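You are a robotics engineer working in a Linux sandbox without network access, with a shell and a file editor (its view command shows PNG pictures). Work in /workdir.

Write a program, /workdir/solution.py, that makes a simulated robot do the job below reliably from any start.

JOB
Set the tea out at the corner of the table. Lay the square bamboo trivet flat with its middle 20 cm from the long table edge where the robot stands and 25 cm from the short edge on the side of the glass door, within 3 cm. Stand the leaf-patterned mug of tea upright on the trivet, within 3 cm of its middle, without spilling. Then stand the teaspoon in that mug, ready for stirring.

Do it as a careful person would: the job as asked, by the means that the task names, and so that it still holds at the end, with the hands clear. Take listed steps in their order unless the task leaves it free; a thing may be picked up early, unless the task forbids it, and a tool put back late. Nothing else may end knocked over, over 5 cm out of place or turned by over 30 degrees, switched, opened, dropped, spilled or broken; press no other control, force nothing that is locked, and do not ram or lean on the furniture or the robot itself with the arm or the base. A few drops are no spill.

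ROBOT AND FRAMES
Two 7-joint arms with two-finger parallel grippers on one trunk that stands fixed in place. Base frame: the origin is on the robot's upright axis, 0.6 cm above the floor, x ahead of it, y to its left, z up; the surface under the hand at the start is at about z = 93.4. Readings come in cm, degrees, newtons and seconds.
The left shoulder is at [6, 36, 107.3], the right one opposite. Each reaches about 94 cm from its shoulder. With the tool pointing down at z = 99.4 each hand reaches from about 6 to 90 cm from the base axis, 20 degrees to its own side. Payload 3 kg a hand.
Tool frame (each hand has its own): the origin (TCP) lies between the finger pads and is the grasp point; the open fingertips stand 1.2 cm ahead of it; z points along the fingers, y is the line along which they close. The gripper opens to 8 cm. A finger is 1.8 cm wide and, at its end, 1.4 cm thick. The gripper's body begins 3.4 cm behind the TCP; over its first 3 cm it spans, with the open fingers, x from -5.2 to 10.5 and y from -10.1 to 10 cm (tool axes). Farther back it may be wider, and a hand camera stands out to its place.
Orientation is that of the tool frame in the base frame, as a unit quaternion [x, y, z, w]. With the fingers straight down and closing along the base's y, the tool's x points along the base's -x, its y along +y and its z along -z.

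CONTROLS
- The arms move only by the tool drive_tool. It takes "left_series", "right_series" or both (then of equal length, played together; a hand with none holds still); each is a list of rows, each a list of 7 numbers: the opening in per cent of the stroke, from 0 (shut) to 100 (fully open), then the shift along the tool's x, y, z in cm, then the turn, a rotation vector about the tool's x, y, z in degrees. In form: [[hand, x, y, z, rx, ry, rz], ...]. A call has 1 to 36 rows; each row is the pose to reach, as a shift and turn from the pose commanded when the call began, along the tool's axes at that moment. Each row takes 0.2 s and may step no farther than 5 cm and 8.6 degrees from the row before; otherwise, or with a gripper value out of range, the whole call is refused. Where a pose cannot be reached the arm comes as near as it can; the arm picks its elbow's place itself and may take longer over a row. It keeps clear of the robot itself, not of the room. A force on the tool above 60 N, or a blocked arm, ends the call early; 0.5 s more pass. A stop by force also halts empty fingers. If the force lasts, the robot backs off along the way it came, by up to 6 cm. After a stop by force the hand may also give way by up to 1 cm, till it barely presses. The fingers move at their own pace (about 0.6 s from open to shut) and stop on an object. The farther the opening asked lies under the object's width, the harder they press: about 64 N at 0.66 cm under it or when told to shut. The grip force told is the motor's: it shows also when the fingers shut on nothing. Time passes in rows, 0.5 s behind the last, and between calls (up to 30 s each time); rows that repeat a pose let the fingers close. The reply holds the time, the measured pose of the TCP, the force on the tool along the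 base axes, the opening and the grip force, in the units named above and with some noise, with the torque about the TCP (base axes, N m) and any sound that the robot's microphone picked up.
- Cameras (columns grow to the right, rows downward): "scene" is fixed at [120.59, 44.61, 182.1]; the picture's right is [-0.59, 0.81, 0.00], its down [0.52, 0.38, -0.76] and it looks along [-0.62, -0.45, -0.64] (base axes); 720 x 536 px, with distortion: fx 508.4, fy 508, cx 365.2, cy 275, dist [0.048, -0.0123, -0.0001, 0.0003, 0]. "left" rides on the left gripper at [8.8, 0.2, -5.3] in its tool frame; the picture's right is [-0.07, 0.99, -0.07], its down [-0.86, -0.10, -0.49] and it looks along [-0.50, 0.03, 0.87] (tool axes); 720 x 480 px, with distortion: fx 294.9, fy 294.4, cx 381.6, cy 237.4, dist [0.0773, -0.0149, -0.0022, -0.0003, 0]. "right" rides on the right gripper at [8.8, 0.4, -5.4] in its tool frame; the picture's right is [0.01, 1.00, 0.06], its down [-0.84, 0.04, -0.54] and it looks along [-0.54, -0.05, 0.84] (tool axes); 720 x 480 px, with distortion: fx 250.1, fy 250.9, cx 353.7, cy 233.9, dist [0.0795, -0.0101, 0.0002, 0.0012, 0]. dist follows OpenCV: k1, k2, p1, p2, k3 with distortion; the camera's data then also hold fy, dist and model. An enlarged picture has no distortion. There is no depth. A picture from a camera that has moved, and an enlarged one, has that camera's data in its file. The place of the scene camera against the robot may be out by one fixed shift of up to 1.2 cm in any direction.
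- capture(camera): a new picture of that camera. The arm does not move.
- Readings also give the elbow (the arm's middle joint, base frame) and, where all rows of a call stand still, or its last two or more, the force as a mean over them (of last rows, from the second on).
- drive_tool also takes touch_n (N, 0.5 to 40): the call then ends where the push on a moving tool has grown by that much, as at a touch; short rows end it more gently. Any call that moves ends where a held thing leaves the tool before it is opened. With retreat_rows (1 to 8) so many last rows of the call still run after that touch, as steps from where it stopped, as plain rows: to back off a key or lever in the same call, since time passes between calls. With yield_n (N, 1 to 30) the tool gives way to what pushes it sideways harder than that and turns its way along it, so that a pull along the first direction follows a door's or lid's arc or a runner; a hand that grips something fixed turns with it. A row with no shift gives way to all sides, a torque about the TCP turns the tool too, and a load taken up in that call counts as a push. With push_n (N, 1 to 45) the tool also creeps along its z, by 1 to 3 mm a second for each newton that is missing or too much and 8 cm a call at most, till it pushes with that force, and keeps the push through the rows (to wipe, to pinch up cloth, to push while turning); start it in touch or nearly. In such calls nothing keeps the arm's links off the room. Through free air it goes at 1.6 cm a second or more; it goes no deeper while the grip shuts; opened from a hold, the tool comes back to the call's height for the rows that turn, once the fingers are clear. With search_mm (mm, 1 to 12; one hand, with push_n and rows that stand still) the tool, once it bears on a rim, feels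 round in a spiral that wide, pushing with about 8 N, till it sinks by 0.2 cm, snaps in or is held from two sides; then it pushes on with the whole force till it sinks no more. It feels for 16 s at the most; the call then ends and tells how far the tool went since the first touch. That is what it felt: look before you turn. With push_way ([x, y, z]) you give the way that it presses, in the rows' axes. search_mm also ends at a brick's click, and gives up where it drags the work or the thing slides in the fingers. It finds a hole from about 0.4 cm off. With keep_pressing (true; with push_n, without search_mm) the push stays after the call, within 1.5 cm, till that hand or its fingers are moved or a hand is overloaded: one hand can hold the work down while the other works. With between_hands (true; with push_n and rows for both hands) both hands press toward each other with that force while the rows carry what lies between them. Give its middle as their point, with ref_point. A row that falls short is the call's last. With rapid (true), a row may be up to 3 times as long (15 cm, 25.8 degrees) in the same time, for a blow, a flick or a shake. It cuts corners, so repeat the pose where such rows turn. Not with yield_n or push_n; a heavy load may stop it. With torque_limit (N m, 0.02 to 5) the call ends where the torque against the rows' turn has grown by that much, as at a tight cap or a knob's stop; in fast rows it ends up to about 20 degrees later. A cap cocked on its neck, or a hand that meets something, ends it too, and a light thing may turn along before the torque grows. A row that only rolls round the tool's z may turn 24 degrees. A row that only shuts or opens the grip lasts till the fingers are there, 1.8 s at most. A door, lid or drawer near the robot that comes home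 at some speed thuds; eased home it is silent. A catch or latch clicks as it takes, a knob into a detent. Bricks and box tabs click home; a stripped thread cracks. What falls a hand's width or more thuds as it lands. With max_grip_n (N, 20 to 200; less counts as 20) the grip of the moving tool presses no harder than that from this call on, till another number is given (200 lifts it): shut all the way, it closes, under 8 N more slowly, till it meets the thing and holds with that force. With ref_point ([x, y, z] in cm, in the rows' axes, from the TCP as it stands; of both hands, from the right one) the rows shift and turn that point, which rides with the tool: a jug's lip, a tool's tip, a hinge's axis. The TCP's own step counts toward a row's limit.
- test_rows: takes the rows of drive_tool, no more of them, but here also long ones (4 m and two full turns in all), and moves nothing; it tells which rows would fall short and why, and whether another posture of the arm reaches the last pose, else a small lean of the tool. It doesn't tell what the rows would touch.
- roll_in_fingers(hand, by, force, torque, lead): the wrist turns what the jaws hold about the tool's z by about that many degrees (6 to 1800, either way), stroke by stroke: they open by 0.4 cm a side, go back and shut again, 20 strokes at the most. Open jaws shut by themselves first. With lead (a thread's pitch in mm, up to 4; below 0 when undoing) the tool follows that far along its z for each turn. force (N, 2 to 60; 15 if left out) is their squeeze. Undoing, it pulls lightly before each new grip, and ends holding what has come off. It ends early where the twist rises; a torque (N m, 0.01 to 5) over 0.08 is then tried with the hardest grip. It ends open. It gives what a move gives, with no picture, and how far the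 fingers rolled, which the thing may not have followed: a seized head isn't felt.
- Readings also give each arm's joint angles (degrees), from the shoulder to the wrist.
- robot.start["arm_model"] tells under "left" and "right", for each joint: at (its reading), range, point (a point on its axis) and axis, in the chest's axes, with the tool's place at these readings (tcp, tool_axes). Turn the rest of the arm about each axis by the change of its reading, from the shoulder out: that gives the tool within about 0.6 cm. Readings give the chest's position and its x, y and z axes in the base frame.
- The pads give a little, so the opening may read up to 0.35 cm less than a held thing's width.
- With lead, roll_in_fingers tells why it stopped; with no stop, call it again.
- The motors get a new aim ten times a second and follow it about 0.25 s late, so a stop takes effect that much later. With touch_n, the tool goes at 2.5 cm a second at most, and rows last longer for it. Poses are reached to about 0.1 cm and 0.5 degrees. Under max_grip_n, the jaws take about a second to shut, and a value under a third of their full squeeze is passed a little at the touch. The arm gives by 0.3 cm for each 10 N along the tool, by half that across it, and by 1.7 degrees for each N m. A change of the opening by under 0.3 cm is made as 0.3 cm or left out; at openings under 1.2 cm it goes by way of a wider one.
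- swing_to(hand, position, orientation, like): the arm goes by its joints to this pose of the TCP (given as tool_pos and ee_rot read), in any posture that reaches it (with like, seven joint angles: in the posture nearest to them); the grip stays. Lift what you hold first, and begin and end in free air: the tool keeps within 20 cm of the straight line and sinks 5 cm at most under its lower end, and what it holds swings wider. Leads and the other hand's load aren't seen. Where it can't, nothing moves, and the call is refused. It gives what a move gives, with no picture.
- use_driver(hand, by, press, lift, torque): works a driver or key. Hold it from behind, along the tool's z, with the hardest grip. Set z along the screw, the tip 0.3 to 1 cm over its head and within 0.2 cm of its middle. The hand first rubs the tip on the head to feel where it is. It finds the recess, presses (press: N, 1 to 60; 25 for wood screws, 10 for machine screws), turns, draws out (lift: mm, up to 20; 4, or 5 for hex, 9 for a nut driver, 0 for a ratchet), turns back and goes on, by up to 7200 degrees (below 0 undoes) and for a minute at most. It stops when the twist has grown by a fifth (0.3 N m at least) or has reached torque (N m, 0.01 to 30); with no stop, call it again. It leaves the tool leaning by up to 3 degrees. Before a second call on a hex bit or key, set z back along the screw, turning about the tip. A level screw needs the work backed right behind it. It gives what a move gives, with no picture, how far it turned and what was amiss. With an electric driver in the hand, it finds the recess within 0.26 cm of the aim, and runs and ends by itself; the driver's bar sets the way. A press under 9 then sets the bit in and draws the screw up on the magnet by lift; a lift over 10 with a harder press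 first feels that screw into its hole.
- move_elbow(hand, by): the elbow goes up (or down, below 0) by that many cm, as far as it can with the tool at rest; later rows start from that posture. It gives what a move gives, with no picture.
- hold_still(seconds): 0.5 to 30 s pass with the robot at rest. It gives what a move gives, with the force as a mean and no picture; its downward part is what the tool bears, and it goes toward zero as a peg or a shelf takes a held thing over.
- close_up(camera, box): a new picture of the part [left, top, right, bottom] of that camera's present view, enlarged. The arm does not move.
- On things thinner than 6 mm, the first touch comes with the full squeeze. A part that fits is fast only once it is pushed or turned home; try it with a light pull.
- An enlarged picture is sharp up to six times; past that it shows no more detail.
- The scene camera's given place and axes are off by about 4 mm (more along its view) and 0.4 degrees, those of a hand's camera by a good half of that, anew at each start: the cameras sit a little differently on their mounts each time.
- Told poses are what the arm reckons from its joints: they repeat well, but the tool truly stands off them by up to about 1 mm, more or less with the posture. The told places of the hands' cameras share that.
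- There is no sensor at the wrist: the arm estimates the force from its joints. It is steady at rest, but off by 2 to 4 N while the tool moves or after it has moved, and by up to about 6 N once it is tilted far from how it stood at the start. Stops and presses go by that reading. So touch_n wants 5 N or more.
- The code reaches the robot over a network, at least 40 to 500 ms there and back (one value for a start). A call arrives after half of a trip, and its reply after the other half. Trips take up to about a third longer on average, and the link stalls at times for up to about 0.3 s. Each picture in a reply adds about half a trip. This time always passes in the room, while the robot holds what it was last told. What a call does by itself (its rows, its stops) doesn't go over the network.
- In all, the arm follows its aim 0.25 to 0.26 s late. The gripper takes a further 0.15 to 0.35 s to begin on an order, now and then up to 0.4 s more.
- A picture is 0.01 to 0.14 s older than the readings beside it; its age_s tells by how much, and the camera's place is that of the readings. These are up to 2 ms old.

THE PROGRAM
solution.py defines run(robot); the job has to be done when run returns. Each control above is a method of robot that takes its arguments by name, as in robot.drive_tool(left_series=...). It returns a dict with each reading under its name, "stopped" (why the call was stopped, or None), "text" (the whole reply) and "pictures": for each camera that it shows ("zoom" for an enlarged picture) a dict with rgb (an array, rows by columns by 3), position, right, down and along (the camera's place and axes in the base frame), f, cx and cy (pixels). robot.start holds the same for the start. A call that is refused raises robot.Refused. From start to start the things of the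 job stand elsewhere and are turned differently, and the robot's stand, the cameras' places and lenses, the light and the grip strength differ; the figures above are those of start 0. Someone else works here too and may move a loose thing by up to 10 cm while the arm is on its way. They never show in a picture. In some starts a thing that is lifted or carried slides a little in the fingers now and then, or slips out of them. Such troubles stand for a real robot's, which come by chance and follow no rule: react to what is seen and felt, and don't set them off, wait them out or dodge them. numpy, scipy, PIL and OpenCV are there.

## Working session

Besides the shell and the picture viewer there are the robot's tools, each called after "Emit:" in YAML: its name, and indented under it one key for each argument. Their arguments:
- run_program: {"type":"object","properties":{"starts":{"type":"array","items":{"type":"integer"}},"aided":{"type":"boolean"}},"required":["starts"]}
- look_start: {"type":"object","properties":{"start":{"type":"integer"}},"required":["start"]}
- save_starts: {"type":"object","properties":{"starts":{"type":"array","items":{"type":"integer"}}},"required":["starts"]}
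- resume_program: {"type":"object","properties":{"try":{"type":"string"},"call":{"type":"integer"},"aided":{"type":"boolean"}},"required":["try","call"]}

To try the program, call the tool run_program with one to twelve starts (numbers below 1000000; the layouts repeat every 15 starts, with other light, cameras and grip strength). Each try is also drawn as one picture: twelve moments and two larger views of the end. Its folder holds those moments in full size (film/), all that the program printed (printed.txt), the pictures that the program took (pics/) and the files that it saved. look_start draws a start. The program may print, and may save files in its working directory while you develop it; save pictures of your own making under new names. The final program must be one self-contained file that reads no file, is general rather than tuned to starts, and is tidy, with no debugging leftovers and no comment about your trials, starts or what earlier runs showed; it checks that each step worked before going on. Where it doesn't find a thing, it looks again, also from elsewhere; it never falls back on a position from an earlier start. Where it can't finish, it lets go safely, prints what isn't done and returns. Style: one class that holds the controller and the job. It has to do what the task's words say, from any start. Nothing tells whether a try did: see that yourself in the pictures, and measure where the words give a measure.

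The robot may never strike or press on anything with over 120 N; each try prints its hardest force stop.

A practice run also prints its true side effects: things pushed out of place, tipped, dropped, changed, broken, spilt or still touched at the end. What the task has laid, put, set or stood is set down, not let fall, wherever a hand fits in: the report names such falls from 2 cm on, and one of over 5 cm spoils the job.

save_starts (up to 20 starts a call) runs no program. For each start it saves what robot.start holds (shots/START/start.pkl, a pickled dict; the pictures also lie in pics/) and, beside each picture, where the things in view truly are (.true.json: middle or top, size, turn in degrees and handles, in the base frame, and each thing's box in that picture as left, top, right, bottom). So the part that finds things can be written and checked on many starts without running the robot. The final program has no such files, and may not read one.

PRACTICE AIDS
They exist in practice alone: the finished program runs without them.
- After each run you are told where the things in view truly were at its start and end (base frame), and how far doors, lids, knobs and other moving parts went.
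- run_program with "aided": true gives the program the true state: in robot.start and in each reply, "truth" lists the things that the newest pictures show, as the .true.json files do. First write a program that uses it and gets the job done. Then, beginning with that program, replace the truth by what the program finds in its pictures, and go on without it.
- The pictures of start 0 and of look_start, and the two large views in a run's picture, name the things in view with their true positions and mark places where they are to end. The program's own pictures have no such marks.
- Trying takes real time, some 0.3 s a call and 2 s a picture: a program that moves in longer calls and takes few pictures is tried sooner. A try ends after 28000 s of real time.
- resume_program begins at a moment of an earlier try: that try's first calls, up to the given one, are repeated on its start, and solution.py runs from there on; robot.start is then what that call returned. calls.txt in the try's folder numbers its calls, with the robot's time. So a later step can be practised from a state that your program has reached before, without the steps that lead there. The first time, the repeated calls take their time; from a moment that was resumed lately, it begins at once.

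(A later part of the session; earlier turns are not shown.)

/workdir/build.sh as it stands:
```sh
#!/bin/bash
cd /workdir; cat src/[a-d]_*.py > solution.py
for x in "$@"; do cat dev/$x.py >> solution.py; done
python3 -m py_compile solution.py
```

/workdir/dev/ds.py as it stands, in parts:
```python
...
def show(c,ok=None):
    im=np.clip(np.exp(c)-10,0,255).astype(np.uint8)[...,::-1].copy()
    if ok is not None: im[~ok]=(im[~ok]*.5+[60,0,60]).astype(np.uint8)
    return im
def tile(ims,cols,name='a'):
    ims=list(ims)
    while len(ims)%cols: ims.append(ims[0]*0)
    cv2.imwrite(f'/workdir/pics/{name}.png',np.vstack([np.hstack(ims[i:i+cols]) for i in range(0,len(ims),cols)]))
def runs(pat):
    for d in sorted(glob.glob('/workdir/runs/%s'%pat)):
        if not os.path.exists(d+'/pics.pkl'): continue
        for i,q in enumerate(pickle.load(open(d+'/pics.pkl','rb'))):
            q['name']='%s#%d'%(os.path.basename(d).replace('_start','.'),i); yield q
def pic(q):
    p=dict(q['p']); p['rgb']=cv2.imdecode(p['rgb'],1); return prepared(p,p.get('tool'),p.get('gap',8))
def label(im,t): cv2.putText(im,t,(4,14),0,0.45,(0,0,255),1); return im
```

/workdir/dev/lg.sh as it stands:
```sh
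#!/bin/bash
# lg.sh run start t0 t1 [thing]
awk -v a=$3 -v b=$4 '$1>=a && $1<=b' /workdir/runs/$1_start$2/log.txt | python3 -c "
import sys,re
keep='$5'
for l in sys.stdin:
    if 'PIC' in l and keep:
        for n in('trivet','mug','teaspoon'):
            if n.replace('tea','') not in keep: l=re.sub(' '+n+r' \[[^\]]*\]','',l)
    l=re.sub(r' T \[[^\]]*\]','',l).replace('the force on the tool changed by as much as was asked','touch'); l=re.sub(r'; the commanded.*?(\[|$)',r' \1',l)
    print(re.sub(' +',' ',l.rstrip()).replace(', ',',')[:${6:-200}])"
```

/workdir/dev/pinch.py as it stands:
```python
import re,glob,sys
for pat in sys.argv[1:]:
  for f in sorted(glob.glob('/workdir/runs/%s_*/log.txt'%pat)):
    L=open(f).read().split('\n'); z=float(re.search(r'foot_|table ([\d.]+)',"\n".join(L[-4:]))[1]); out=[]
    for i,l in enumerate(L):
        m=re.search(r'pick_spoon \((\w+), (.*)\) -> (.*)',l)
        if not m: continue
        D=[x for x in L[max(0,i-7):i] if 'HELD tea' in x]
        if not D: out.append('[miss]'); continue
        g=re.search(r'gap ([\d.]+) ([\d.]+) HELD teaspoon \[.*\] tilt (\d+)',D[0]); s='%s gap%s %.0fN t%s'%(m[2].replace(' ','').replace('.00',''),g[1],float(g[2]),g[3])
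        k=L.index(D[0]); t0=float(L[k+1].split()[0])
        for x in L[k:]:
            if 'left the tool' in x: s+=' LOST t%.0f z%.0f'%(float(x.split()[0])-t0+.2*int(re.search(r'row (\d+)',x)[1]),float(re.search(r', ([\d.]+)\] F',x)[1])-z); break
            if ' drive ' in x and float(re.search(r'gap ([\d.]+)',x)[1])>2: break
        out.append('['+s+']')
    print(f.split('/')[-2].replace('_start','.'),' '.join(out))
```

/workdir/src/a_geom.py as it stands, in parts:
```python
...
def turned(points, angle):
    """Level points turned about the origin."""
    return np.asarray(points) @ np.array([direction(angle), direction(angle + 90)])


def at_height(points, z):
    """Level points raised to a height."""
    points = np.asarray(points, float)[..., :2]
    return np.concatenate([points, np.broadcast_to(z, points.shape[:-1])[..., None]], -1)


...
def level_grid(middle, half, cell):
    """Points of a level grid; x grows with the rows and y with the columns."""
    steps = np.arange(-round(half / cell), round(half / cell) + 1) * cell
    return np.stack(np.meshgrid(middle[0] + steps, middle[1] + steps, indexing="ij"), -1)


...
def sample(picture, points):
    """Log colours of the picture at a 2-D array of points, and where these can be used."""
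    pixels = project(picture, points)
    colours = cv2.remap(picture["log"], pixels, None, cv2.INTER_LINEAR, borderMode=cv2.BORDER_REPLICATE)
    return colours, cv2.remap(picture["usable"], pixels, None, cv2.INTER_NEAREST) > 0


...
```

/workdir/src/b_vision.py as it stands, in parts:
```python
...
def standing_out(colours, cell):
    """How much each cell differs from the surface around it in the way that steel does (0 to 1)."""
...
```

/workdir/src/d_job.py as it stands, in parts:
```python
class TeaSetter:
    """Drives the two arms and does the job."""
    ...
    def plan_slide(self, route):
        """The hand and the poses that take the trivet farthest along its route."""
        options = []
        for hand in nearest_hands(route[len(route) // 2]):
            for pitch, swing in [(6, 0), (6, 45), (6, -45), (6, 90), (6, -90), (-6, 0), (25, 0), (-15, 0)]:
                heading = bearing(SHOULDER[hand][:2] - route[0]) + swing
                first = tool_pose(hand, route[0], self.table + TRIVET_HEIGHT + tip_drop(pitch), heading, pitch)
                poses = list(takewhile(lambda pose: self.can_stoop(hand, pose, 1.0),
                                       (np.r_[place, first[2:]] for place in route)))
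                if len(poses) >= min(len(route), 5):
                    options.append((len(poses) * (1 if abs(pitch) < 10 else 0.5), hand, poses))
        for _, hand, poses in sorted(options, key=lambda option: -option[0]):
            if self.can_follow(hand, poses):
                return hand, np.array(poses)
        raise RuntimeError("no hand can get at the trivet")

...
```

View /workdir/runs/025_start211/film.png

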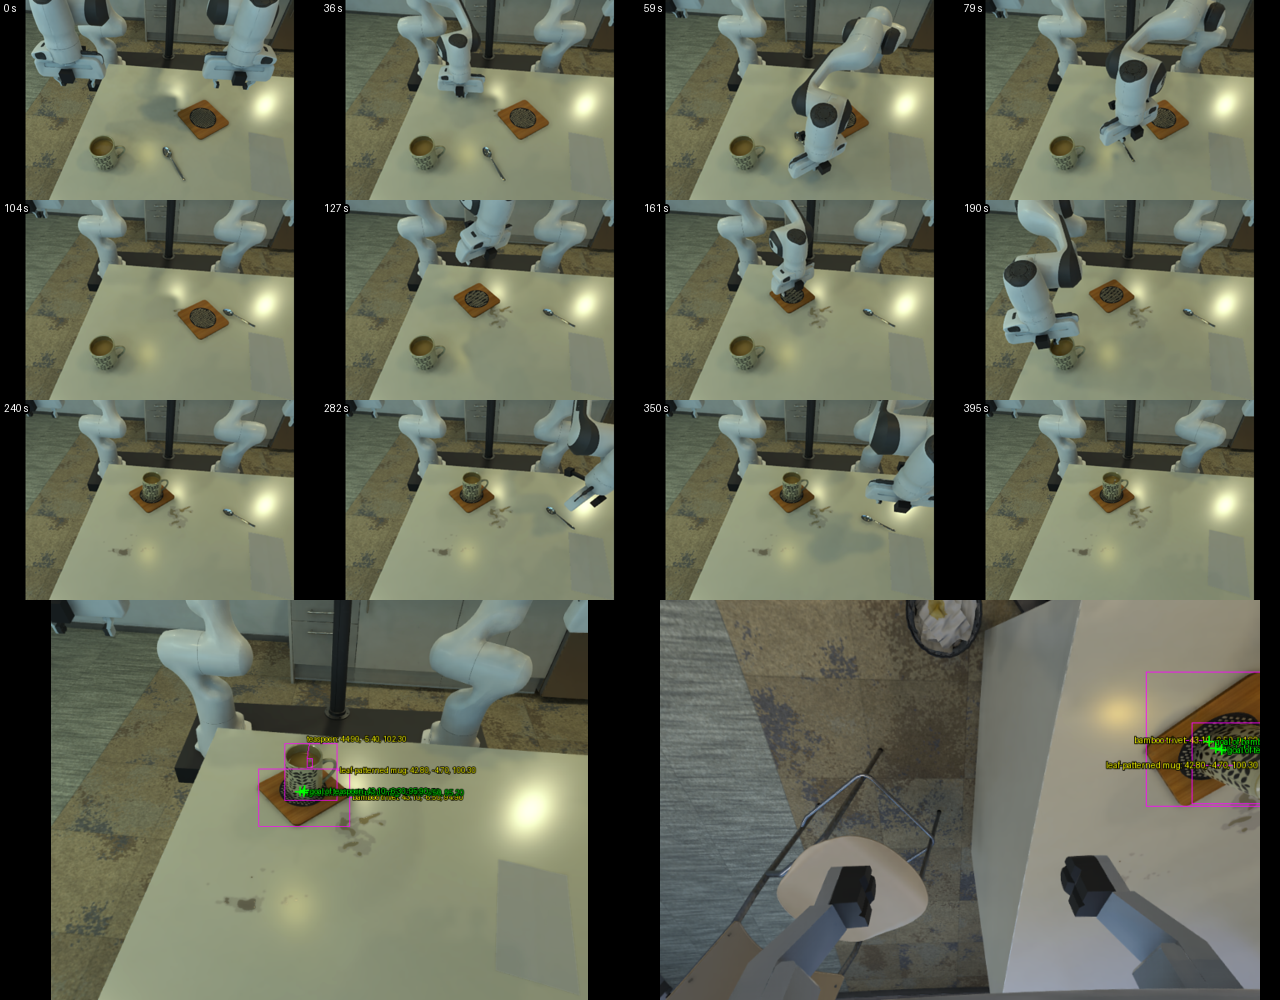

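View /workdir/runs/025_start208/film.png

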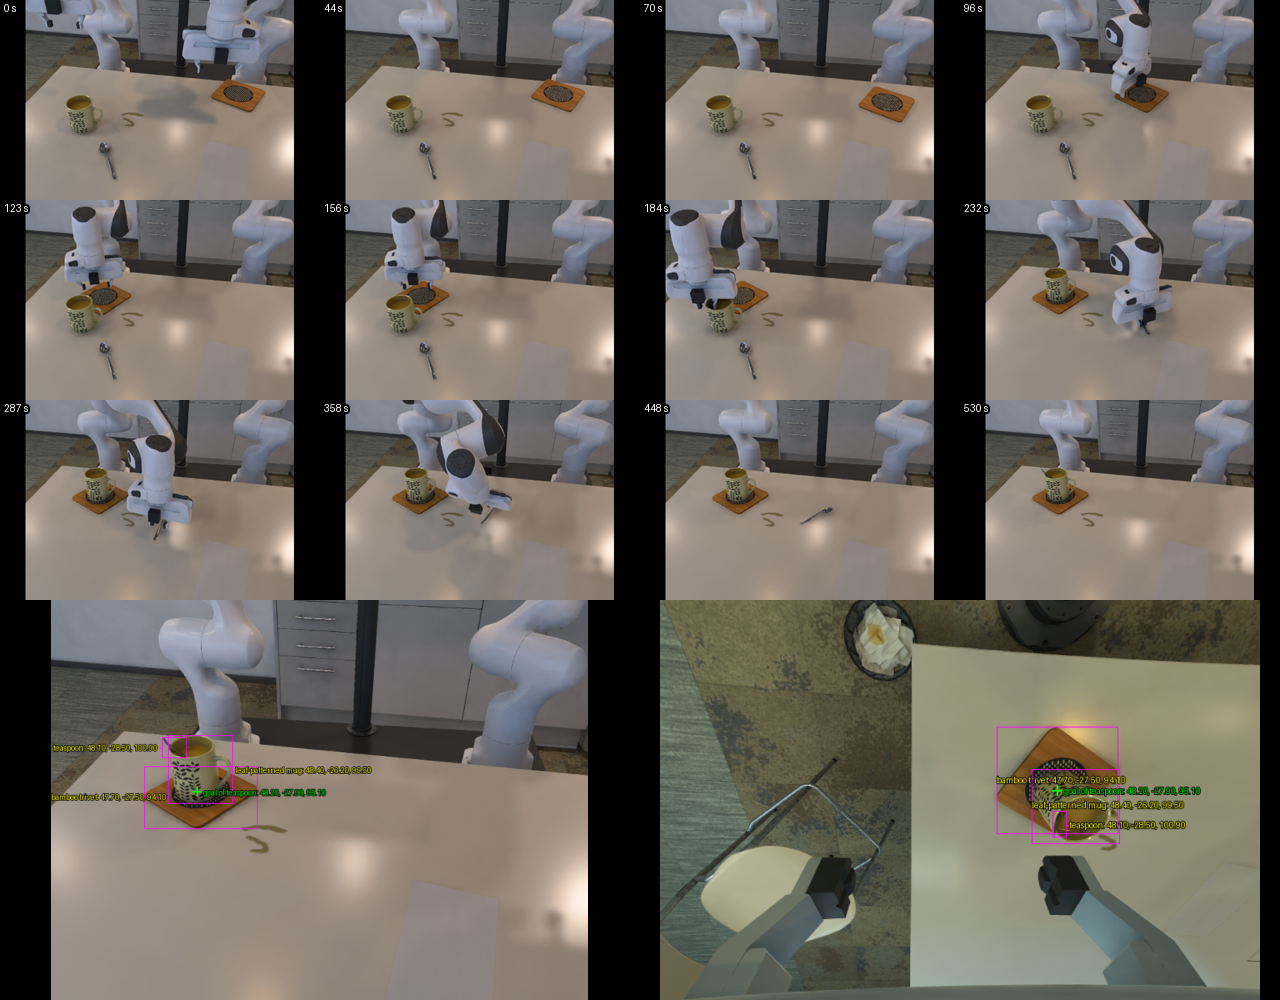

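```bash
cd /workdir && ./build.sh logwrap
```

```text
(no output)
```

Emit:
run_program:
  starts: [203,206,208,210,211]
  aided: true

```text
start 203: the program ran to its end; ended at 211 s after 110 calls; force stops 0; side effects: none; picture: runs/026_start203/film.png
truly, at the start (base frame, cm): bamboo trivet middle [25.7, 25.4, 94.6], turned 6.0 degrees; table's near right corner top [36.9, -21.5, 94.2], turned -85.0 degrees; leaf-patterned mug middle [73.7, 0.8, 99.2], turned -103.0 degrees; bamboo trivet top [25.7, 25.4, 94.9], turned 8.0 degrees; teaspoon middle [26.9, 6.8, 94.9], turned -57.0 degrees; leaf mug top [73.3, -0.8, 94.8], turned -103.0 degrees; paper napkin middle [67.8, 22.6, 94.3], its own corners [[56.5, 29.3, 94.4], [56.0, 16.8, 94.3], [79.2, 15.9, 94.2], [79.6, 28.4, 94.2]], 100% lying open
truly, at the end (base frame, cm): bamboo trivet middle [43.3, -25.5, 94.6], turned 6.0 degrees; table's near right corner top [36.9, -21.5, 94.2], turned -85.0 degrees; leaf-patterned mug middle [43.7, -23.8, 100.0], turned -103.0 degrees; teaspoon middle [43.6, -26.3, 101.5], turned 151.0 degrees
truly, parts that move: near cable flap turns from 0 (shut) to 100 (open) degrees: -0 at the start, -0 to -0 on the way, -0 at the end

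start 206: the program ran to its end; ended at 350 s after 201 calls; force stops 0; side effects: none; picture: runs/026_start206/film.png
truly, at the start (base frame, cm): bamboo trivet middle [33.1, 13.5, 94.1], turned -85.0 degrees; table's near right corner top [40.1, -20.2, 93.7], turned -84.0 degrees; leaf-patterned mug middle [58.5, -17.4, 98.7], turned -102.0 degrees; bamboo trivet top [33.1, 13.5, 94.4], turned -83.0 degrees; teaspoon middle [63.9, -3.5, 94.4], turned -145.0 degrees; leaf mug top [58.2, -19.0, 94.3], turned -102.0 degrees; paper napkin middle [70.3, 24.3, 93.8], its own corners [[58.9, 30.8, 93.9], [58.6, 18.4, 93.8], [81.8, 17.8, 93.7], [82.1, 30.3, 93.7]], 100% lying open
truly, at the end (base frame, cm): bamboo trivet middle [46.3, -23.6, 94.1], turned -79.0 degrees; table's near right corner top [40.1, -20.2, 93.7], turned -84.0 degrees; leaf-patterned mug middle [46.8, -22.2, 99.5], turned -102.0 degrees; teaspoon middle [47.0, -23.4, 100.9], turned -161.0 degrees

start 208: the program ran to its end; ended at 329 s after 188 calls; force stops 0; side effects: none; picture: runs/026_start208/film.png
truly, at the start (base frame, cm): bamboo trivet middle [39.8, 24.3, 94.1], turned 152.0 degrees; table's near right corner top [41.8, -23.0, 93.7], turned -93.0 degrees; leaf-patterned mug middle [64.7, -26.4, 98.7], turned -93.0 degrees; bamboo trivet top [39.8, 24.3, 94.4], turned 154.0 degrees; teaspoon middle [78.2, -15.8, 94.4], turned -150.0 degrees; paper napkin middle [78.6, 16.3, 93.7], its own corners [[68.3, 24.5, 93.8], [66.1, 12.2, 93.7], [88.9, 8.1, 93.7], [91.1, 20.4, 93.7]], 100% lying open
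truly, at the end (base frame, cm): bamboo trivet middle [47.0, -27.6, 94.1], turned 155.0 degrees; table's near right corner top [41.8, -23.0, 93.7], turned -93.0 degrees; leaf-patterned mug middle [47.4, -26.3, 99.5], turned -96.0 degrees; bamboo trivet top [47.0, -27.6, 94.4], turned 157.0 degrees; teaspoon middle [48.1, -28.5, 100.7], turned 169.0 degrees; leaf mug top [47.2, -28.0, 95.1], turned -96.0 degrees

start 210: the program ran to its end; ended at 246 s after 142 calls; force stops 0; side effects: none; picture: runs/026_start210/film.png
truly, at the start (base frame, cm): bamboo trivet middle [37.4, 38.7, 93.8], turned -72.0 degrees; table's near right corner top [35.4, -18.7, 93.4], turned -89.0 degrees; leaf-patterned mug middle [92.3, -36.8, 98.4], turned -95.0 degrees; bamboo trivet top [37.4, 38.7, 94.1], turned -70.0 degrees; teaspoon middle [65.8, 3.9, 94.1], turned 149.0 degrees; leaf mug top [92.2, -38.4, 94.0], turned -95.0 degrees; paper napkin middle [69.0, 23.4, 93.5], its own corners [[58.0, 30.8, 93.6], [56.8, 18.3, 93.5], [79.9, 16.0, 93.4], [81.1, 28.4, 93.4]], 100% lying open
truly, at the end (base frame, cm): bamboo trivet middle [41.8, -23.3, 93.8], turned -72.0 degrees; table's near right corner top [35.4, -18.7, 93.4], turned -89.0 degrees; leaf-patterned mug middle [42.7, -21.7, 99.2], turned -107.0 degrees; teaspoon middle [42.0, -23.9, 100.6], turned 66.0 degrees; leaf mug top [42.2, -23.3, 94.8], turned -107.0 degrees

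start 211: the program ran to its end; ended at 272 s after 176 calls; force stops 0; side effects: none; picture: runs/026_start211/film.png
truly, at the start (base frame, cm): bamboo trivet middle [54.9, 15.9, 94.9], turned 36.0 degrees; table's near right corner top [36.4, -2.1, 94.5], turned -93.0 degrees; leaf-patterned mug middle [76.3, -18.0, 99.5], turned -80.0 degrees; bamboo trivet top [54.9, 15.9, 95.2], turned 38.0 degrees; teaspoon middle [76.2, 4.3, 95.2], turned -147.0 degrees; leaf mug top [76.6, -19.6, 95.1], turned -80.0 degrees; paper napkin middle [72.7, 37.6, 94.5], its own corners [[62.3, 45.7, 94.6], [60.3, 33.4, 94.5], [83.1, 29.5, 94.5], [85.2, 41.9, 94.5]], 100% lying open
truly, at the end (base frame, cm): bamboo trivet middle [43.0, -6.6, 94.9], turned 44.0 degrees; table's near right corner top [36.4, -2.1, 94.5], turned -93.0 degrees; leaf-patterned mug middle [42.6, -4.6, 100.3], turned -85.0 degrees; bamboo trivet top [43.0, -6.6, 95.2], turned 46.0 degrees; teaspoon middle [44.0, -5.2, 102.2], turned -158.0 degrees; leaf mug top [42.7, -6.3, 95.9], turned -85.0 degrees
```

```bash
cd /workdir && python3 dev/ev.py 026 | sed 's/the held thing left the tool/LEFT/g'; python3 dev/pinch.py 026
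```

```text
203 [65.8 : LEFT; ] shift_spoon slide_trivet carry_mug dip:True
206 carry_mug shift_mug slide_trivet slide_trivet slide_trivet slide_trivet slide_trivet carry_mug MISS@220.8 dip:False dip:False dip:True
208 slide_trivet slide_trivet slide_trivet slide_trivet carry_mug [182.6 : LEFT; ] shift_spoon shift_spoon dip:False [269.9 : LEFT; ] dip:False dip:True
210 slide_trivet carry_mug carry_mug shift_spoon [180.6  LEFT; t] dip:False dip:True
211 [60.2 : LEFT; ] shift_spoon slide_trivet slide_trivet slide_trivet slide_trivet slide_trivet slide_trivet slide_trivet carry_mug dip:True
026.203 [(-2,0,0) gap0.62 50N t0 LOST t11 z3] [(-4.90,0,35) gap0.7 50N t18]
026.206 [miss] [(-4.90,0,35) gap0.8 30N t18] [(-4.90,0,35) gap0.76 29N t13]
026.208 [(-2,0,0) gap0.63 51N t0 LOST t3 z3] [(-2,0,0) gap0.6 52N t14] [miss] [(-4.90,0,35) gap0.93 51N t176 LOST t4 z12] [(-4.90,0,35) gap0.93 51N t176]
026.210 [(-2,0,0) gap0.6 62N t0] [(-4.90,0,35) gap0.72 62N t0 LOST t2 z6] [(-4.90,0,35) gap0.68 62N t17]
026.211 [(-2,0,0) gap0.66 25N t0 LOST t5 z3] [(-4.90,0,35) gap0.78 25N t1]
```

```bash
cd /workdir && dev/lg.sh 026 211 100 135 trivet 150 | cut -c1-150 | grep -v "still_there (\|feel (" | head -42; echo; dev/lg.sh 026 206 200 300 teaspoon 150 | cut -c1-150 | grep -v "still_there (\|feel (\|drive l .3[56]\|drive r .3[56]" | head -44; dev/lg.sh 026 208 235 252 teaspoon 150 | cut -c1-150 | tail -12
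```

```text
 101.2 #46 PIC11 right close_views trivet [46.1,-1.8,94.9,44.0,0.0,94.5,95.3]
 101.2 find_trivet -> (0.96,[45.77 -1.61 45. ])
 101.2 #47 drive r [50.74,2.56,119.2] F [0.6,0.1,1.2] gap 8.0 0.0
 102.7 #48 PIC12 right close_views trivet [46.1,-1.8,94.9,44.0,0.0,94.5,95.3]
 102.7 find_trivet -> (0.96,[46.07 -1.31 45. ])
 102.7 plan_slide (arr(8,2)) -> (right,arr(8,6))
 102.7 #50 drive r [46.13,-1.35,110.62] F [0.0,-1.2,0.5] gap 8.0 0.1
 104.7 #51 PIC13 right still_there trivet [46.1,-1.8,94.9,44.0,0.0,94.5,95.3]
 104.7 find_trivet -> (0.96,[45.77 -1.61 45. ])
 104.7 #52 drive r [46.14,-1.29,98.64] F [-0.2,0.3,0.1] gap 8.0 0.0
 106.5 #53 drive r [46.11,-1.25,96.59] F [0.5,0.4,0.9] gap 8.0 0.1 ['touch_n'] STOP stopped in row 10 (right hand): touch
 109.0 #54 drive r [46.11,-1.25,96.59] F [0.8,-0.8,2.4] gap 8.0 0.1 ['touch_n'] STOP stopped in row 4 (right hand): touch
 110.3 #55 PIC14 right at_hand trivet [46.1,-1.8,94.9,44.0,0.0,94.5,95.3]
 110.3 find_trivet -> (0.73,[46.07 -1.61 40. ])
 110.3 at_hand (right,<function _wrap.<locals>.g at ,[45.77 -1.61 45. ],94.49) -> True
 110.3 #56 drive r [46.14,-1.22,96.56] F [-1.6,-2.3,15.5] gap 8.0 0.1 ['push_n','push_way']
 111.7 #57 drive r [42.57,-6.74,96.57] F [1.5,4.1,16.3] gap 8.0 0.0 ['push_n','push_way']
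 113.7 #58 drive r [42.39,-7.05,99.81] F [-0.1,-0.3,-0.2] gap 8.0 0.1
 115.2 slide_trivet (arr(8,2)) -> None
 115.2 #59 drive r [47.2,-2.98,119.21] F [0.4,-1.2,-0.5] gap 8.0 0.2
 117.5 #60 PIC15 right close_views trivet [44.0,-5.0,94.9,44.0,0.0,94.5,95.3]
 117.5 find_trivet -> (0.96,[43.66 -4.78 45. ])
 117.5 plan_slide ([43.66 -4.78 43.23 -5.51 42.81 -6.24 42.38 -6.97]) -> (right,arr(4,6))
 117.5 #62 drive r [43.55,-4.78,110.57] F [0.4,-0.6,0.9] gap 8.0 0.1
 119.4 #63 PIC16 right still_there trivet [44.0,-5.0,94.9,44.0,0.0,94.5,95.3]
 119.4 find_trivet -> (0.97,[43.66 -4.78 45. ])
 119.4 #64 drive r [43.68,-4.74,98.59] F [-0.8,-0.5,0.4] gap 8.0 0.0
 121.2 #65 drive r [43.67,-4.74,96.62] F [0.4,-0.1,1.9] gap 8.0 0.1 ['touch_n'] STOP stopped in row 9 (right hand): touch
 123.5 #66 drive r [43.73,-4.68,96.59] F [1.1,-0.6,0.9] gap 8.0 0.1 ['touch_n'] STOP stopped in row 4 (right hand): touch
 124.8 #67 PIC17 right at_hand trivet [44.0,-5.0,94.9,44.0,0.0,94.5,95.3]
 124.8 find_trivet -> (0.74,[43.66 -4.78 40. ])
 124.8 at_hand (right,<function _wrap.<locals>.g at ,[43.66 -4.78 45. ],94.49) -> True
 124.8 #68 drive r [43.72,-4.69,96.56] F [-3.7,-2.3,18.0] gap 8.0 0.1 ['push_n','push_way']
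 126.2 #69 drive r [42.59,-6.7,96.57] F [3.2,4.4,18.2] gap 8.0 0.1 ['push_n','push_way']
 127.6 #70 drive r [42.32,-7.08,99.75] F [-0.2,-0.1,-0.7] gap 8.0 0.1
 129.1 slide_trivet ([43.66 -4.78 43.23 -5.51 42.81 -6.24 42.38 -6.97]) -> None
 129.1 #71 drive r [47.55,-2.84,119.34] F [1.0,-1.0,0.0] gap 8.0 0.0
 131.3 #72 PIC18 right close_views trivet [43.4,-5.9,94.9,44.0,0.0,94.5,95.3]
 131.3 find_trivet -> (0.96,[43.37 -5.66 45. ])
 131.3 plan_slide ([43.37 -5.66 42.88 -6.32 42.38 -6.97]) -> (right,arr(3,6))
 131.3 #74 drive r [43.37,-5.66,110.59] F [0.0,0.2,-0.2] gap 8.0 0.0
 133.2 #75 PIC19 right still_there trivet [43.4,-5.9,94.9,44.0,0.0,94.5,95.3]

 200.0 #124 PIC33 right close_views teaspoon [63.9,-3.5,94.4,-145.0,0.0,93.7,95.1]
 200.0 find_trivet -> (0.81,[ 46.47 -23.65 10. ])
 200.0 stand_mug () -> None
 200.0 #125 drive r [63.35,-3.78,113.88] F [0.6,-1.0,0.3] gap 7.94 0.0
 202.4 #126 PIC34 right close_views teaspoon [63.9,-3.5,94.4,-145.0,0.0,93.7,95.1]
 202.4 find_spoon -> (0.69,[ 63.78 -3.66 216.59])
 206.8 plan_dip () -> (left,-30)
 206.8 #130 drive l [65.88,-0.21,104.15] F [0.9,-2.0,0.8] gap 3.38 0.0
 211.3 #131 PIC35 left still_there teaspoon [63.9,-3.5,94.4,-145.0,0.0,93.7,95.1]
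 211.3 find_spoon -> (0.69,[ 63.73 -3.32 216.65])
 211.3 #132 drive l [67.58,-0.43,97.12] F [0.9,0.6,1.5] gap 3.38 0.0
 213.3 #133 drive l [67.57,-0.43,95.21] F [0.6,-0.3,3.3] gap 3.42 0.3 ['touch_n']
 215.6 #134 drive l [67.57,-0.43,95.21] F [0.9,-0.4,2.0] gap 0.0 22.2
 217.2 #135 drive l [67.57,-0.43,95.21] F [0.9,-0.3,2.0] gap 2.58 0.0
 218.9 #136 drive l [66.87,-0.1,101.18] F [0.9,-1.4,0.1] gap 2.58 0.0
 220.8 pick_spoon (left,(-4.90,0,35.00)) -> None
 220.8 dip_spoon (left,-30) -> False
 225.0 #138 drive r [63.34,-3.51,113.77] F [-0.4,-1.9,-0.1] gap 7.94 0.0
 228.6 #139 PIC36 right close_views teaspoon [54.6,-1.0,94.4,-148.0,18.0,93.3,95.6]
 228.6 find_spoon -> (0.40,[ 55.83 -0.46 209.36])
 228.6 find_spoon -> (0.40,[ 55.83 -0.46 209.36])
 233.3 #141 drive l [63.44,-3.1,113.82] F [1.5,0.8,3.0] gap 8.02 0.0
 237.1 #142 PIC37 left close_views teaspoon [54.6,-1.0,94.4,-148.0,18.0,93.3,95.6]
 237.1 find_spoon -> (0.38,[ 55.9 -0.36 217.37])
 237.1 find_spoon -> (0.38,[ 55.9 -0.36 217.37])
 237.1 #143 drive l [56.12,25.08,130.99] F [1.6,-1.1,0.8] gap 8.02 0.0
 240.8 #144 PIC38 left overview teaspoon [54.6,-1.0,94.4,-148.0,18.0,93.3,95.6]
 240.8 #145 drive l [40.05,28.04,137.04] F [0.2,0.2,0.1] gap 8.02 0.0
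 242.8 #146 PIC39 left overview teaspoon [54.6,-1.0,94.4,-148.0,18.0,93.3,95.6]
 242.8 #147 drive r [56.02,-24.87,130.9] F [0.1,0.2,0.7] gap 7.94 0.3
 245.5 #148 PIC40 right overview teaspoon [54.6,-1.0,94.4,-148.0,18.0,93.3,95.6]
 245.5 #149 drive r [40.01,-28.02,137.03] F [0.7,0.0,-0.4] gap 7.94 0.0
 247.6 #150 PIC41 right overview teaspoon [54.6,-1.0,94.4,-148.0,18.0,93.3,95.6]
 247.6 #151 PIC42 scene inspect teaspoon [54.6,-1.0,94.4,-148.0,18.0,93.3,95.6]
 247.6 find_spoon -> (0.74,[ 54.46 -1.42 209.61])
 261.5 #153 drive r [56.92,0.34,113.62] F [-0.4,-0.5,0.6] gap 7.94 0.1
 264.5 #154 PIC43 right close_views teaspoon [54.6,-1.0,94.4,-148.0,18.0,93.3,95.6]
 264.5 find_spoon -> (0.74,[ 54.35 -0.99 209.9 ])
 269.0 plan_dip () -> (left,-15)
 269.0 #159 drive l [58.51,1.45,104.04] F [2.2,0.4,1.4] gap 3.38 0.1
 273.3 #160 PIC44 left still_there teaspoon [54.6,-1.0,94.4,-148.0,18.0,93.3,95.6]
 273.3 find_spoon -> (0.70,[ 54.4 -0.7 209.17])
 273.3 #161 drive l [58.64,1.7,97.07] F [2.0,-1.1,1.8] gap 3.38 0.0
 275.4 #162 drive l [58.7,1.76,95.22] F [1.7,-1.4,3.4] gap 3.34 0.2 ['touch_n']
 240.3 #139 drive l [61.96,4.44,95.17] F [-0.9,-0.7,8.2] gap 0.18 50.9
 242.9 #140 drive l [61.93,4.44,96.59] F [0.2,-0.6,2.1] gap 0.18 51.3
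 244.4 pick_spoon (left,(-4.90,0,35.00)) -> [ 61.95 4.46 95.14 192.97 35.11 0.09]
 244.4 #141 PIC37 left dip_spoon teaspoon [57.0,3.4,96.1,-174.0,85.0,94.0,98.2]
 244.4 find_held_spoon -> 0.36
 244.4 #142 drive l [61.93,4.43,96.68] F [0.3,-0.2,1.8] gap 0.18 50.6
 246.0 #143 drive l [61.98,4.51,95.17] F [-0.5,-0.7,6.7] gap 0.18 50.7 ['touch_n']
 248.2 feel (left,[ 61.95 4.46 95.14 192.97 35.11 0.09]) -> False
 248.2 #144 drive l [62.0,4.47,95.17] F [-0.4,-0.8,8.2] gap 2.58 0.0
 249.9 #145 drive l [62.0,4.49,101.1] F [-0.3,-0.9,2.0] gap 2.58 0.1
 251.8 dip_spoon (left,-30) -> False
 251.8 #146 drive l [64.6,2.95,113.7] F [-3.6,2.7,1.8] gap 8.01 0.1
```

```bash
cd /workdir && dev/lg.sh 026 206 277 320 teaspoon 150 | cut -c1-150 | grep "PIC\|find_\|at_hand\|dip_"; cp src/d_job.py /tmp/d6.py; sed -i 's/\[(6, 0), (6, 45), (6, -45), (6, 90), (6, -90), (-6, 0), (25, 0), (-15, 0)\]/[(0, 0), (0, 45), (0, -45), (0, 90), (0, -90), (25, 0), (-15, 0)]/; s/(1 if abs(pitch) < 10 else 0.5)/(0.5 if pitch else 1)/' src/d_job.py; cat > dev/onlytrivet.py <<'E'

TeaSetter.stand_mug=TeaSetter.stand_spoon=TeaSetter.check_places=lambda self:None
E
./build.sh logwrap onlytrivet; cd dev; cat > v7.py <<'E'
from ds import *
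ims=[]
for q in runs('026_start206'):
    if q['who'][-1]=='dip_spoon':
        p=pic(q); v=q['belief']['spoon']
        g=turned(level_grid((0,0),10,.066),v[2]+180)+v[:2]; c,ok=sample(p,at_height(g,q['table']+2.2)); f=standing_out(c,.066)*ok
        ims.append(label(np.hstack([show(c,ok),cv2.cvtColor((f*255).astype(np.uint8),cv2.COLOR_GRAY2BGR)]),q['name']))
tile(ims,2)
E
python3 v7.py
```

```text
 280.7 #165 PIC45 left dip_spoon teaspoon [54.3,-0.8,96.4,-144.0,91.0,94.1,98.7]
 280.7 find_held_spoon -> 0.33
 287.8 dip_spoon (left,-15) -> False
 291.4 #171 PIC46 left close_views teaspoon [55.7,-2.2,94.4,-136.0,13.0,93.4,95.5]
 291.4 find_spoon -> (0.68,[ 55.57 -2.17 227.19])
 299.6 #174 PIC47 right close_views teaspoon [55.7,-2.2,94.4,-136.0,13.0,93.4,95.5]
 299.6 find_spoon -> (0.69,[ 55.59 -2.33 226.38])
 308.4 #180 PIC48 left still_there teaspoon [55.7,-2.2,94.4,-136.0,13.0,93.4,95.5]
 308.4 find_spoon -> (0.71,[ 55.39 -2.1 225.91])
 315.8 #185 PIC49 left dip_spoon teaspoon [55.5,-2.1,95.9,-136.0,13.0,94.7,97.0]
 315.8 find_held_spoon -> 0.78
```

View /workdir/pics/a.png

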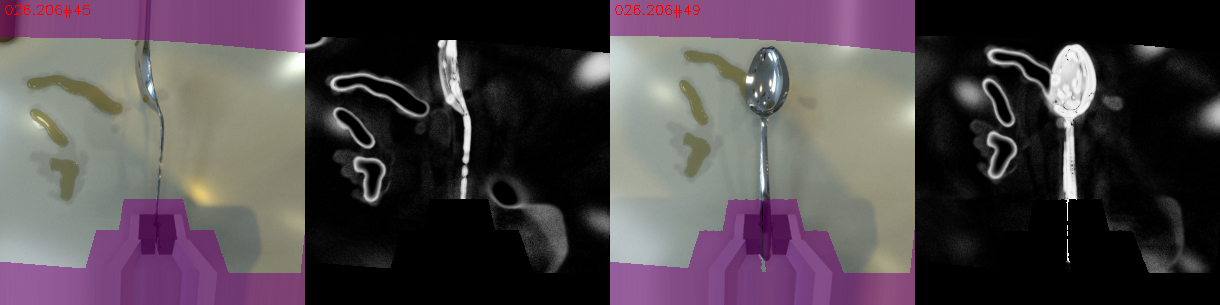

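Emit:
run_program:
  starts: [206,208,211]
  aided: true

```text
start 206: the program ran to its end; ended at 176 s after 103 calls; force stops 0; side effects: none; picture: runs/027_start206/film.png
truly, at the start (base frame, cm): bamboo trivet middle [33.1, 13.5, 94.1], turned -85.0 degrees; table's near right corner top [40.1, -20.2, 93.7], turned -84.0 degrees; leaf-patterned mug middle [58.5, -17.4, 98.7], turned -102.0 degrees; bamboo trivet top [33.1, 13.5, 94.4], turned -83.0 degrees; teaspoon middle [63.9, -3.5, 94.4], turned -145.0 degrees; leaf mug top [58.2, -19.0, 94.3], turned -102.0 degrees; paper napkin middle [70.3, 24.3, 93.8], its own corners [[58.9, 30.8, 93.9], [58.6, 18.4, 93.8], [81.8, 17.8, 93.7], [82.1, 30.3, 93.7]], 100% lying open
truly, at the end (base frame, cm): bamboo trivet middle [46.2, -23.7, 94.1], turned -73.0 degrees; table's near right corner top [40.1, -20.2, 93.7], turned -84.0 degrees; leaf-patterned mug middle [68.6, -17.6, 98.7], turned -102.0 degrees; bamboo trivet top [46.2, -23.7, 94.4], turned -71.0 degrees; teaspoon middle [63.9, -3.5, 94.4], turned -145.0 degrees

start 208: the program ran to its end; ended at 136 s after 69 calls; force stops 0; side effects: none; picture: runs/027_start208/film.png
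truly, at the start (base frame, cm): bamboo trivet middle [39.8, 24.3, 94.1], turned 152.0 degrees; table's near right corner top [41.8, -23.0, 93.7], turned -93.0 degrees; leaf-patterned mug middle [64.7, -26.4, 98.7], turned -93.0 degrees; bamboo trivet top [39.8, 24.3, 94.4], turned 154.0 degrees; teaspoon middle [78.2, -15.8, 94.4], turned -150.0 degrees; paper napkin middle [78.6, 16.3, 93.7], its own corners [[68.3, 24.5, 93.8], [66.1, 12.2, 93.7], [88.9, 8.1, 93.7], [91.1, 20.4, 93.7]], 100% lying open
truly, at the end (base frame, cm): bamboo trivet middle [47.2, -27.5, 94.1], turned 155.0 degrees; table's near right corner top [41.8, -23.0, 93.7], turned -93.0 degrees; leaf-patterned mug middle [64.7, -26.4, 98.7], turned -93.0 degrees; bamboo trivet top [47.2, -27.5, 94.4], turned 157.0 degrees; teaspoon middle [78.2, -15.8, 94.4], turned -150.0 degrees; leaf mug top [64.6, -28.1, 94.3], turned -93.0 degrees

start 211: the program ran to its end; ended at 215 s after 132 calls; force stops 0; side effects: none; picture: runs/027_start211/film.png
truly, at the start (base frame, cm): bamboo trivet middle [54.9, 15.9, 94.9], turned 36.0 degrees; table's near right corner top [36.4, -2.1, 94.5], turned -93.0 degrees; leaf-patterned mug middle [76.3, -18.0, 99.5], turned -80.0 degrees; bamboo trivet top [54.9, 15.9, 95.2], turned 38.0 degrees; teaspoon middle [76.2, 4.3, 95.2], turned -147.0 degrees; leaf mug top [76.6, -19.6, 95.1], turned -80.0 degrees; paper napkin middle [72.7, 37.6, 94.5], its own corners [[62.3, 45.7, 94.6], [60.3, 33.4, 94.5], [83.1, 29.5, 94.5], [85.2, 41.9, 94.5]], 100% lying open
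truly, at the end (base frame, cm): bamboo trivet middle [43.3, -6.6, 94.9], turned 38.0 degrees; table's near right corner top [36.4, -2.1, 94.5], turned -93.0 degrees; leaf-patterned mug middle [76.3, -18.0, 99.5], turned -80.0 degrees; bamboo trivet top [43.3, -6.6, 95.2], turned 40.0 degrees; teaspoon middle [49.4, 39.5, 95.2], turned -124.0 degrees
```

```bash
cd /workdir && python3 dev/ev.py 027 | sed 's/the held thing left the tool/LEFT/g'
```

```text
206 carry_mug shift_mug slide_trivet slide_trivet slide_trivet slide_trivet slide_trivet
208 slide_trivet slide_trivet slide_trivet slide_trivet
211 MISS@62.0 shift_spoon [84.0  LEFT; t] MISS@88.6 shift_spoon shift_spoon slide_trivet slide_trivet slide_trivet slide_trivet slide_trivet
```

```bash
cd /workdir && cat > dev/fric.py <<'E'
import re,glob,sys,numpy as np
for pat in sys.argv[1:]:
  for d in sorted(glob.glob('/workdir/runs/%s_start*'%pat)):
    L=open(d+'/log.txt').read().split('\n'); out=[]; cur=[]; tr=None
    for l in L:
        m=re.search(r'PIC.*trivet \[([^\]]*)\]',l)
        if m:
            t=np.array(eval(m[1]))
            if len(cur)>1:
                go=np.linalg.norm(cur[-1][0][:2]-cur[0][0][:2]); F=cur[-1][1]
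                out.append('%.0f/%.0fcm F%.0f/%.0f'%(np.linalg.norm(t[:2]-tr[:2]),go,np.linalg.norm(F[:2]),F[2]))
            cur=[]; tr=t
        m=re.search(r'drive . (\[[^\]]*\]) F (\[[^\]]*\]).*push_n',l)
        if m: cur.append((np.array(eval(m[1])),np.array(eval(m[2]))))
    print(d.split('/')[-1][:3]+'.'+d.split('start')[-1],'; '.join(out),end=' | ')
  print()
E
python3 dev/fric.py 020 021 023 026 027; dev/lg.sh 027 208 48 68 trivet 150 | cut -c1-150; grep "push_n" runs/027_start208/log.txt | head -4 | cut -c1-130
```

```text
020.34 17/18cm F4/13 | 020.35 53/53cm F7/17 | 020.39 62/62cm F7/15 | 020.42 68/68cm F5/12 | 020.43 52/53cm F2/11 | 020.45 57/62cm F6/10; 5/5cm F3/14 | 020.46 27/27cm F3/12 | 020.47 46/46cm F5/12 | 020.48 37/37cm F9/16 | 020.49 17/18cm F15/18 | 020.50 53/53cm F5/14 | 020.51 46/47cm F3/11 | 
021.39 62/62cm F5/15 | 021.45 57/62cm F6/11; 4/5cm F6/15 | 021.46 27/27cm F3/11 | 021.52 71/71cm F3/14 | 021.53 54/54cm F6/17 | 021.54 62/62cm F7/15 | 021.55 72/72cm F9/15 | 021.56 41/41cm F4/13 | 021.57 68/68cm F5/11 | 021.58 53/53cm F9/11 | 021.59 66/66cm F5/11 | 021.60 62/62cm F4/10 | 
023.58 60/60cm F7/14 | 023.61 27/27cm F6/12 | 023.62 45/45cm F5/13 | 023.63 42/42cm F8/13 | 023.64 17/17cm F3/12 | 023.65 58/58cm F6/17 | 023.66 47/47cm F6/11 | 023.67 71/71cm F8/14 | 023.68 54/54cm F9/15 | 023.69 62/62cm F4/14 | 
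026.203 54/54cm F8/13 | 026.206 34/40cm F6/15; 5/7cm F8/17; 0/1cm F6/17; 0/1cm F7/19; 0/1cm F7/22 | 026.208 45/53cm F2/8; 7/9cm F3/13; 0/1cm F5/18; 1/1cm F5/19 | 026.210 62/62cm F5/13 | 026.211 20/26cm F5/13; 4/7cm F4/16; 1/2cm F5/18; 0/1cm F6/18; 0/1cm F6/19; 0/1cm F6/22; 0/1cm F6/22 | 
027.206 35/41cm F5/13; 4/5cm F7/16; 0/1cm F6/16; 0/1cm F8/20; 0/1cm F9/22 | 027.208 44/53cm F1/12; 7/10cm F5/17; 1/2cm F3/15; 1/2cm F7/20 | 027.211 22/26cm F5/16; 2/5cm F6/20; 1/2cm F6/22; 0/2cm F7/23; 0/1cm F7/22 | 
 50.1 plan_slide (arr(57,2)) -> (right,arr(57,6))
 50.1 #18 drive r [40.06,24.05,109.64] F [0.0,-0.6,-0.3] gap 8.01 0.0
 55.2 #19 PIC5 right still_there trivet [39.8,24.3,94.1,152.0,0.0,93.7,94.5]
 55.2 find_trivet -> (0.91,[40. 24.6 60. ])
 55.2 still_there (trivet,right) -> True
 55.2 #20 drive r [39.97,23.97,97.71] F [0.3,-1.9,1.9] gap 8.01 0.1
 57.4 #21 drive r [39.99,23.96,95.69] F [0.7,-2.0,0.8] gap 8.01 0.7 ['touch_n'] STOP stopped in row 10 (right hand): touch
 60.2 #22 drive r [39.99,23.98,95.7] F [0.9,-1.3,0.6] gap 8.01 0.0 ['touch_n'] STOP stopped in row 4 (right hand): touch
 61.8 feel (right,[ 40. 24. 95.09 240.46 0. 0. ]) -> True
 61.8 #23 PIC6 right at_hand trivet [39.8,24.3,94.1,152.0,0.0,93.7,94.5]
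 61.8 find_trivet -> (0.62,[40. 24. 60.])
 61.8 at_hand (right,<function _wrap.<locals>.g at ,[40. 24.6 60. ],93.69) -> True
 61.8 #24 drive r [40.02,24.01,95.68] F [-0.6,-2.4,12.8] gap 8.01 0.0 ['push_n','push_way']
 63.6 #25 drive r [41.02,-2.86,95.66] F [-1.2,1.2,10.7] gap 8.01 0.4 ['push_n','push_way']
  61.8     #24 drive r [40.02, 24.01, 95.68] F [-0.6, -2.4, 12.8] T [0.04, 0.13, 0.25] gap 8.01 0.0  ['push_n', 'push_way']  
  63.6     #25 drive r [41.02, -2.86, 95.66] F [-1.2, 1.2, 10.7] T [0.29, 0.25, 0.07] gap 8.01 0.4  ['push_n', 'push_way']  
  68.4     #26 drive r [47.85, -28.53, 95.52] F [-1.0, 0.4, 11.8] T [0.62, 0.66, 0.1] gap 8.01 0.0  ['push_n', 'push_way']  
  89.5     #39 drive r [46.34, -18.84, 95.68] F [-1.5, -2.1, 13.5] T [0.04, 0.33, 0.1] gap 7.98 0.1  ['push_n', 'push_way']  
```

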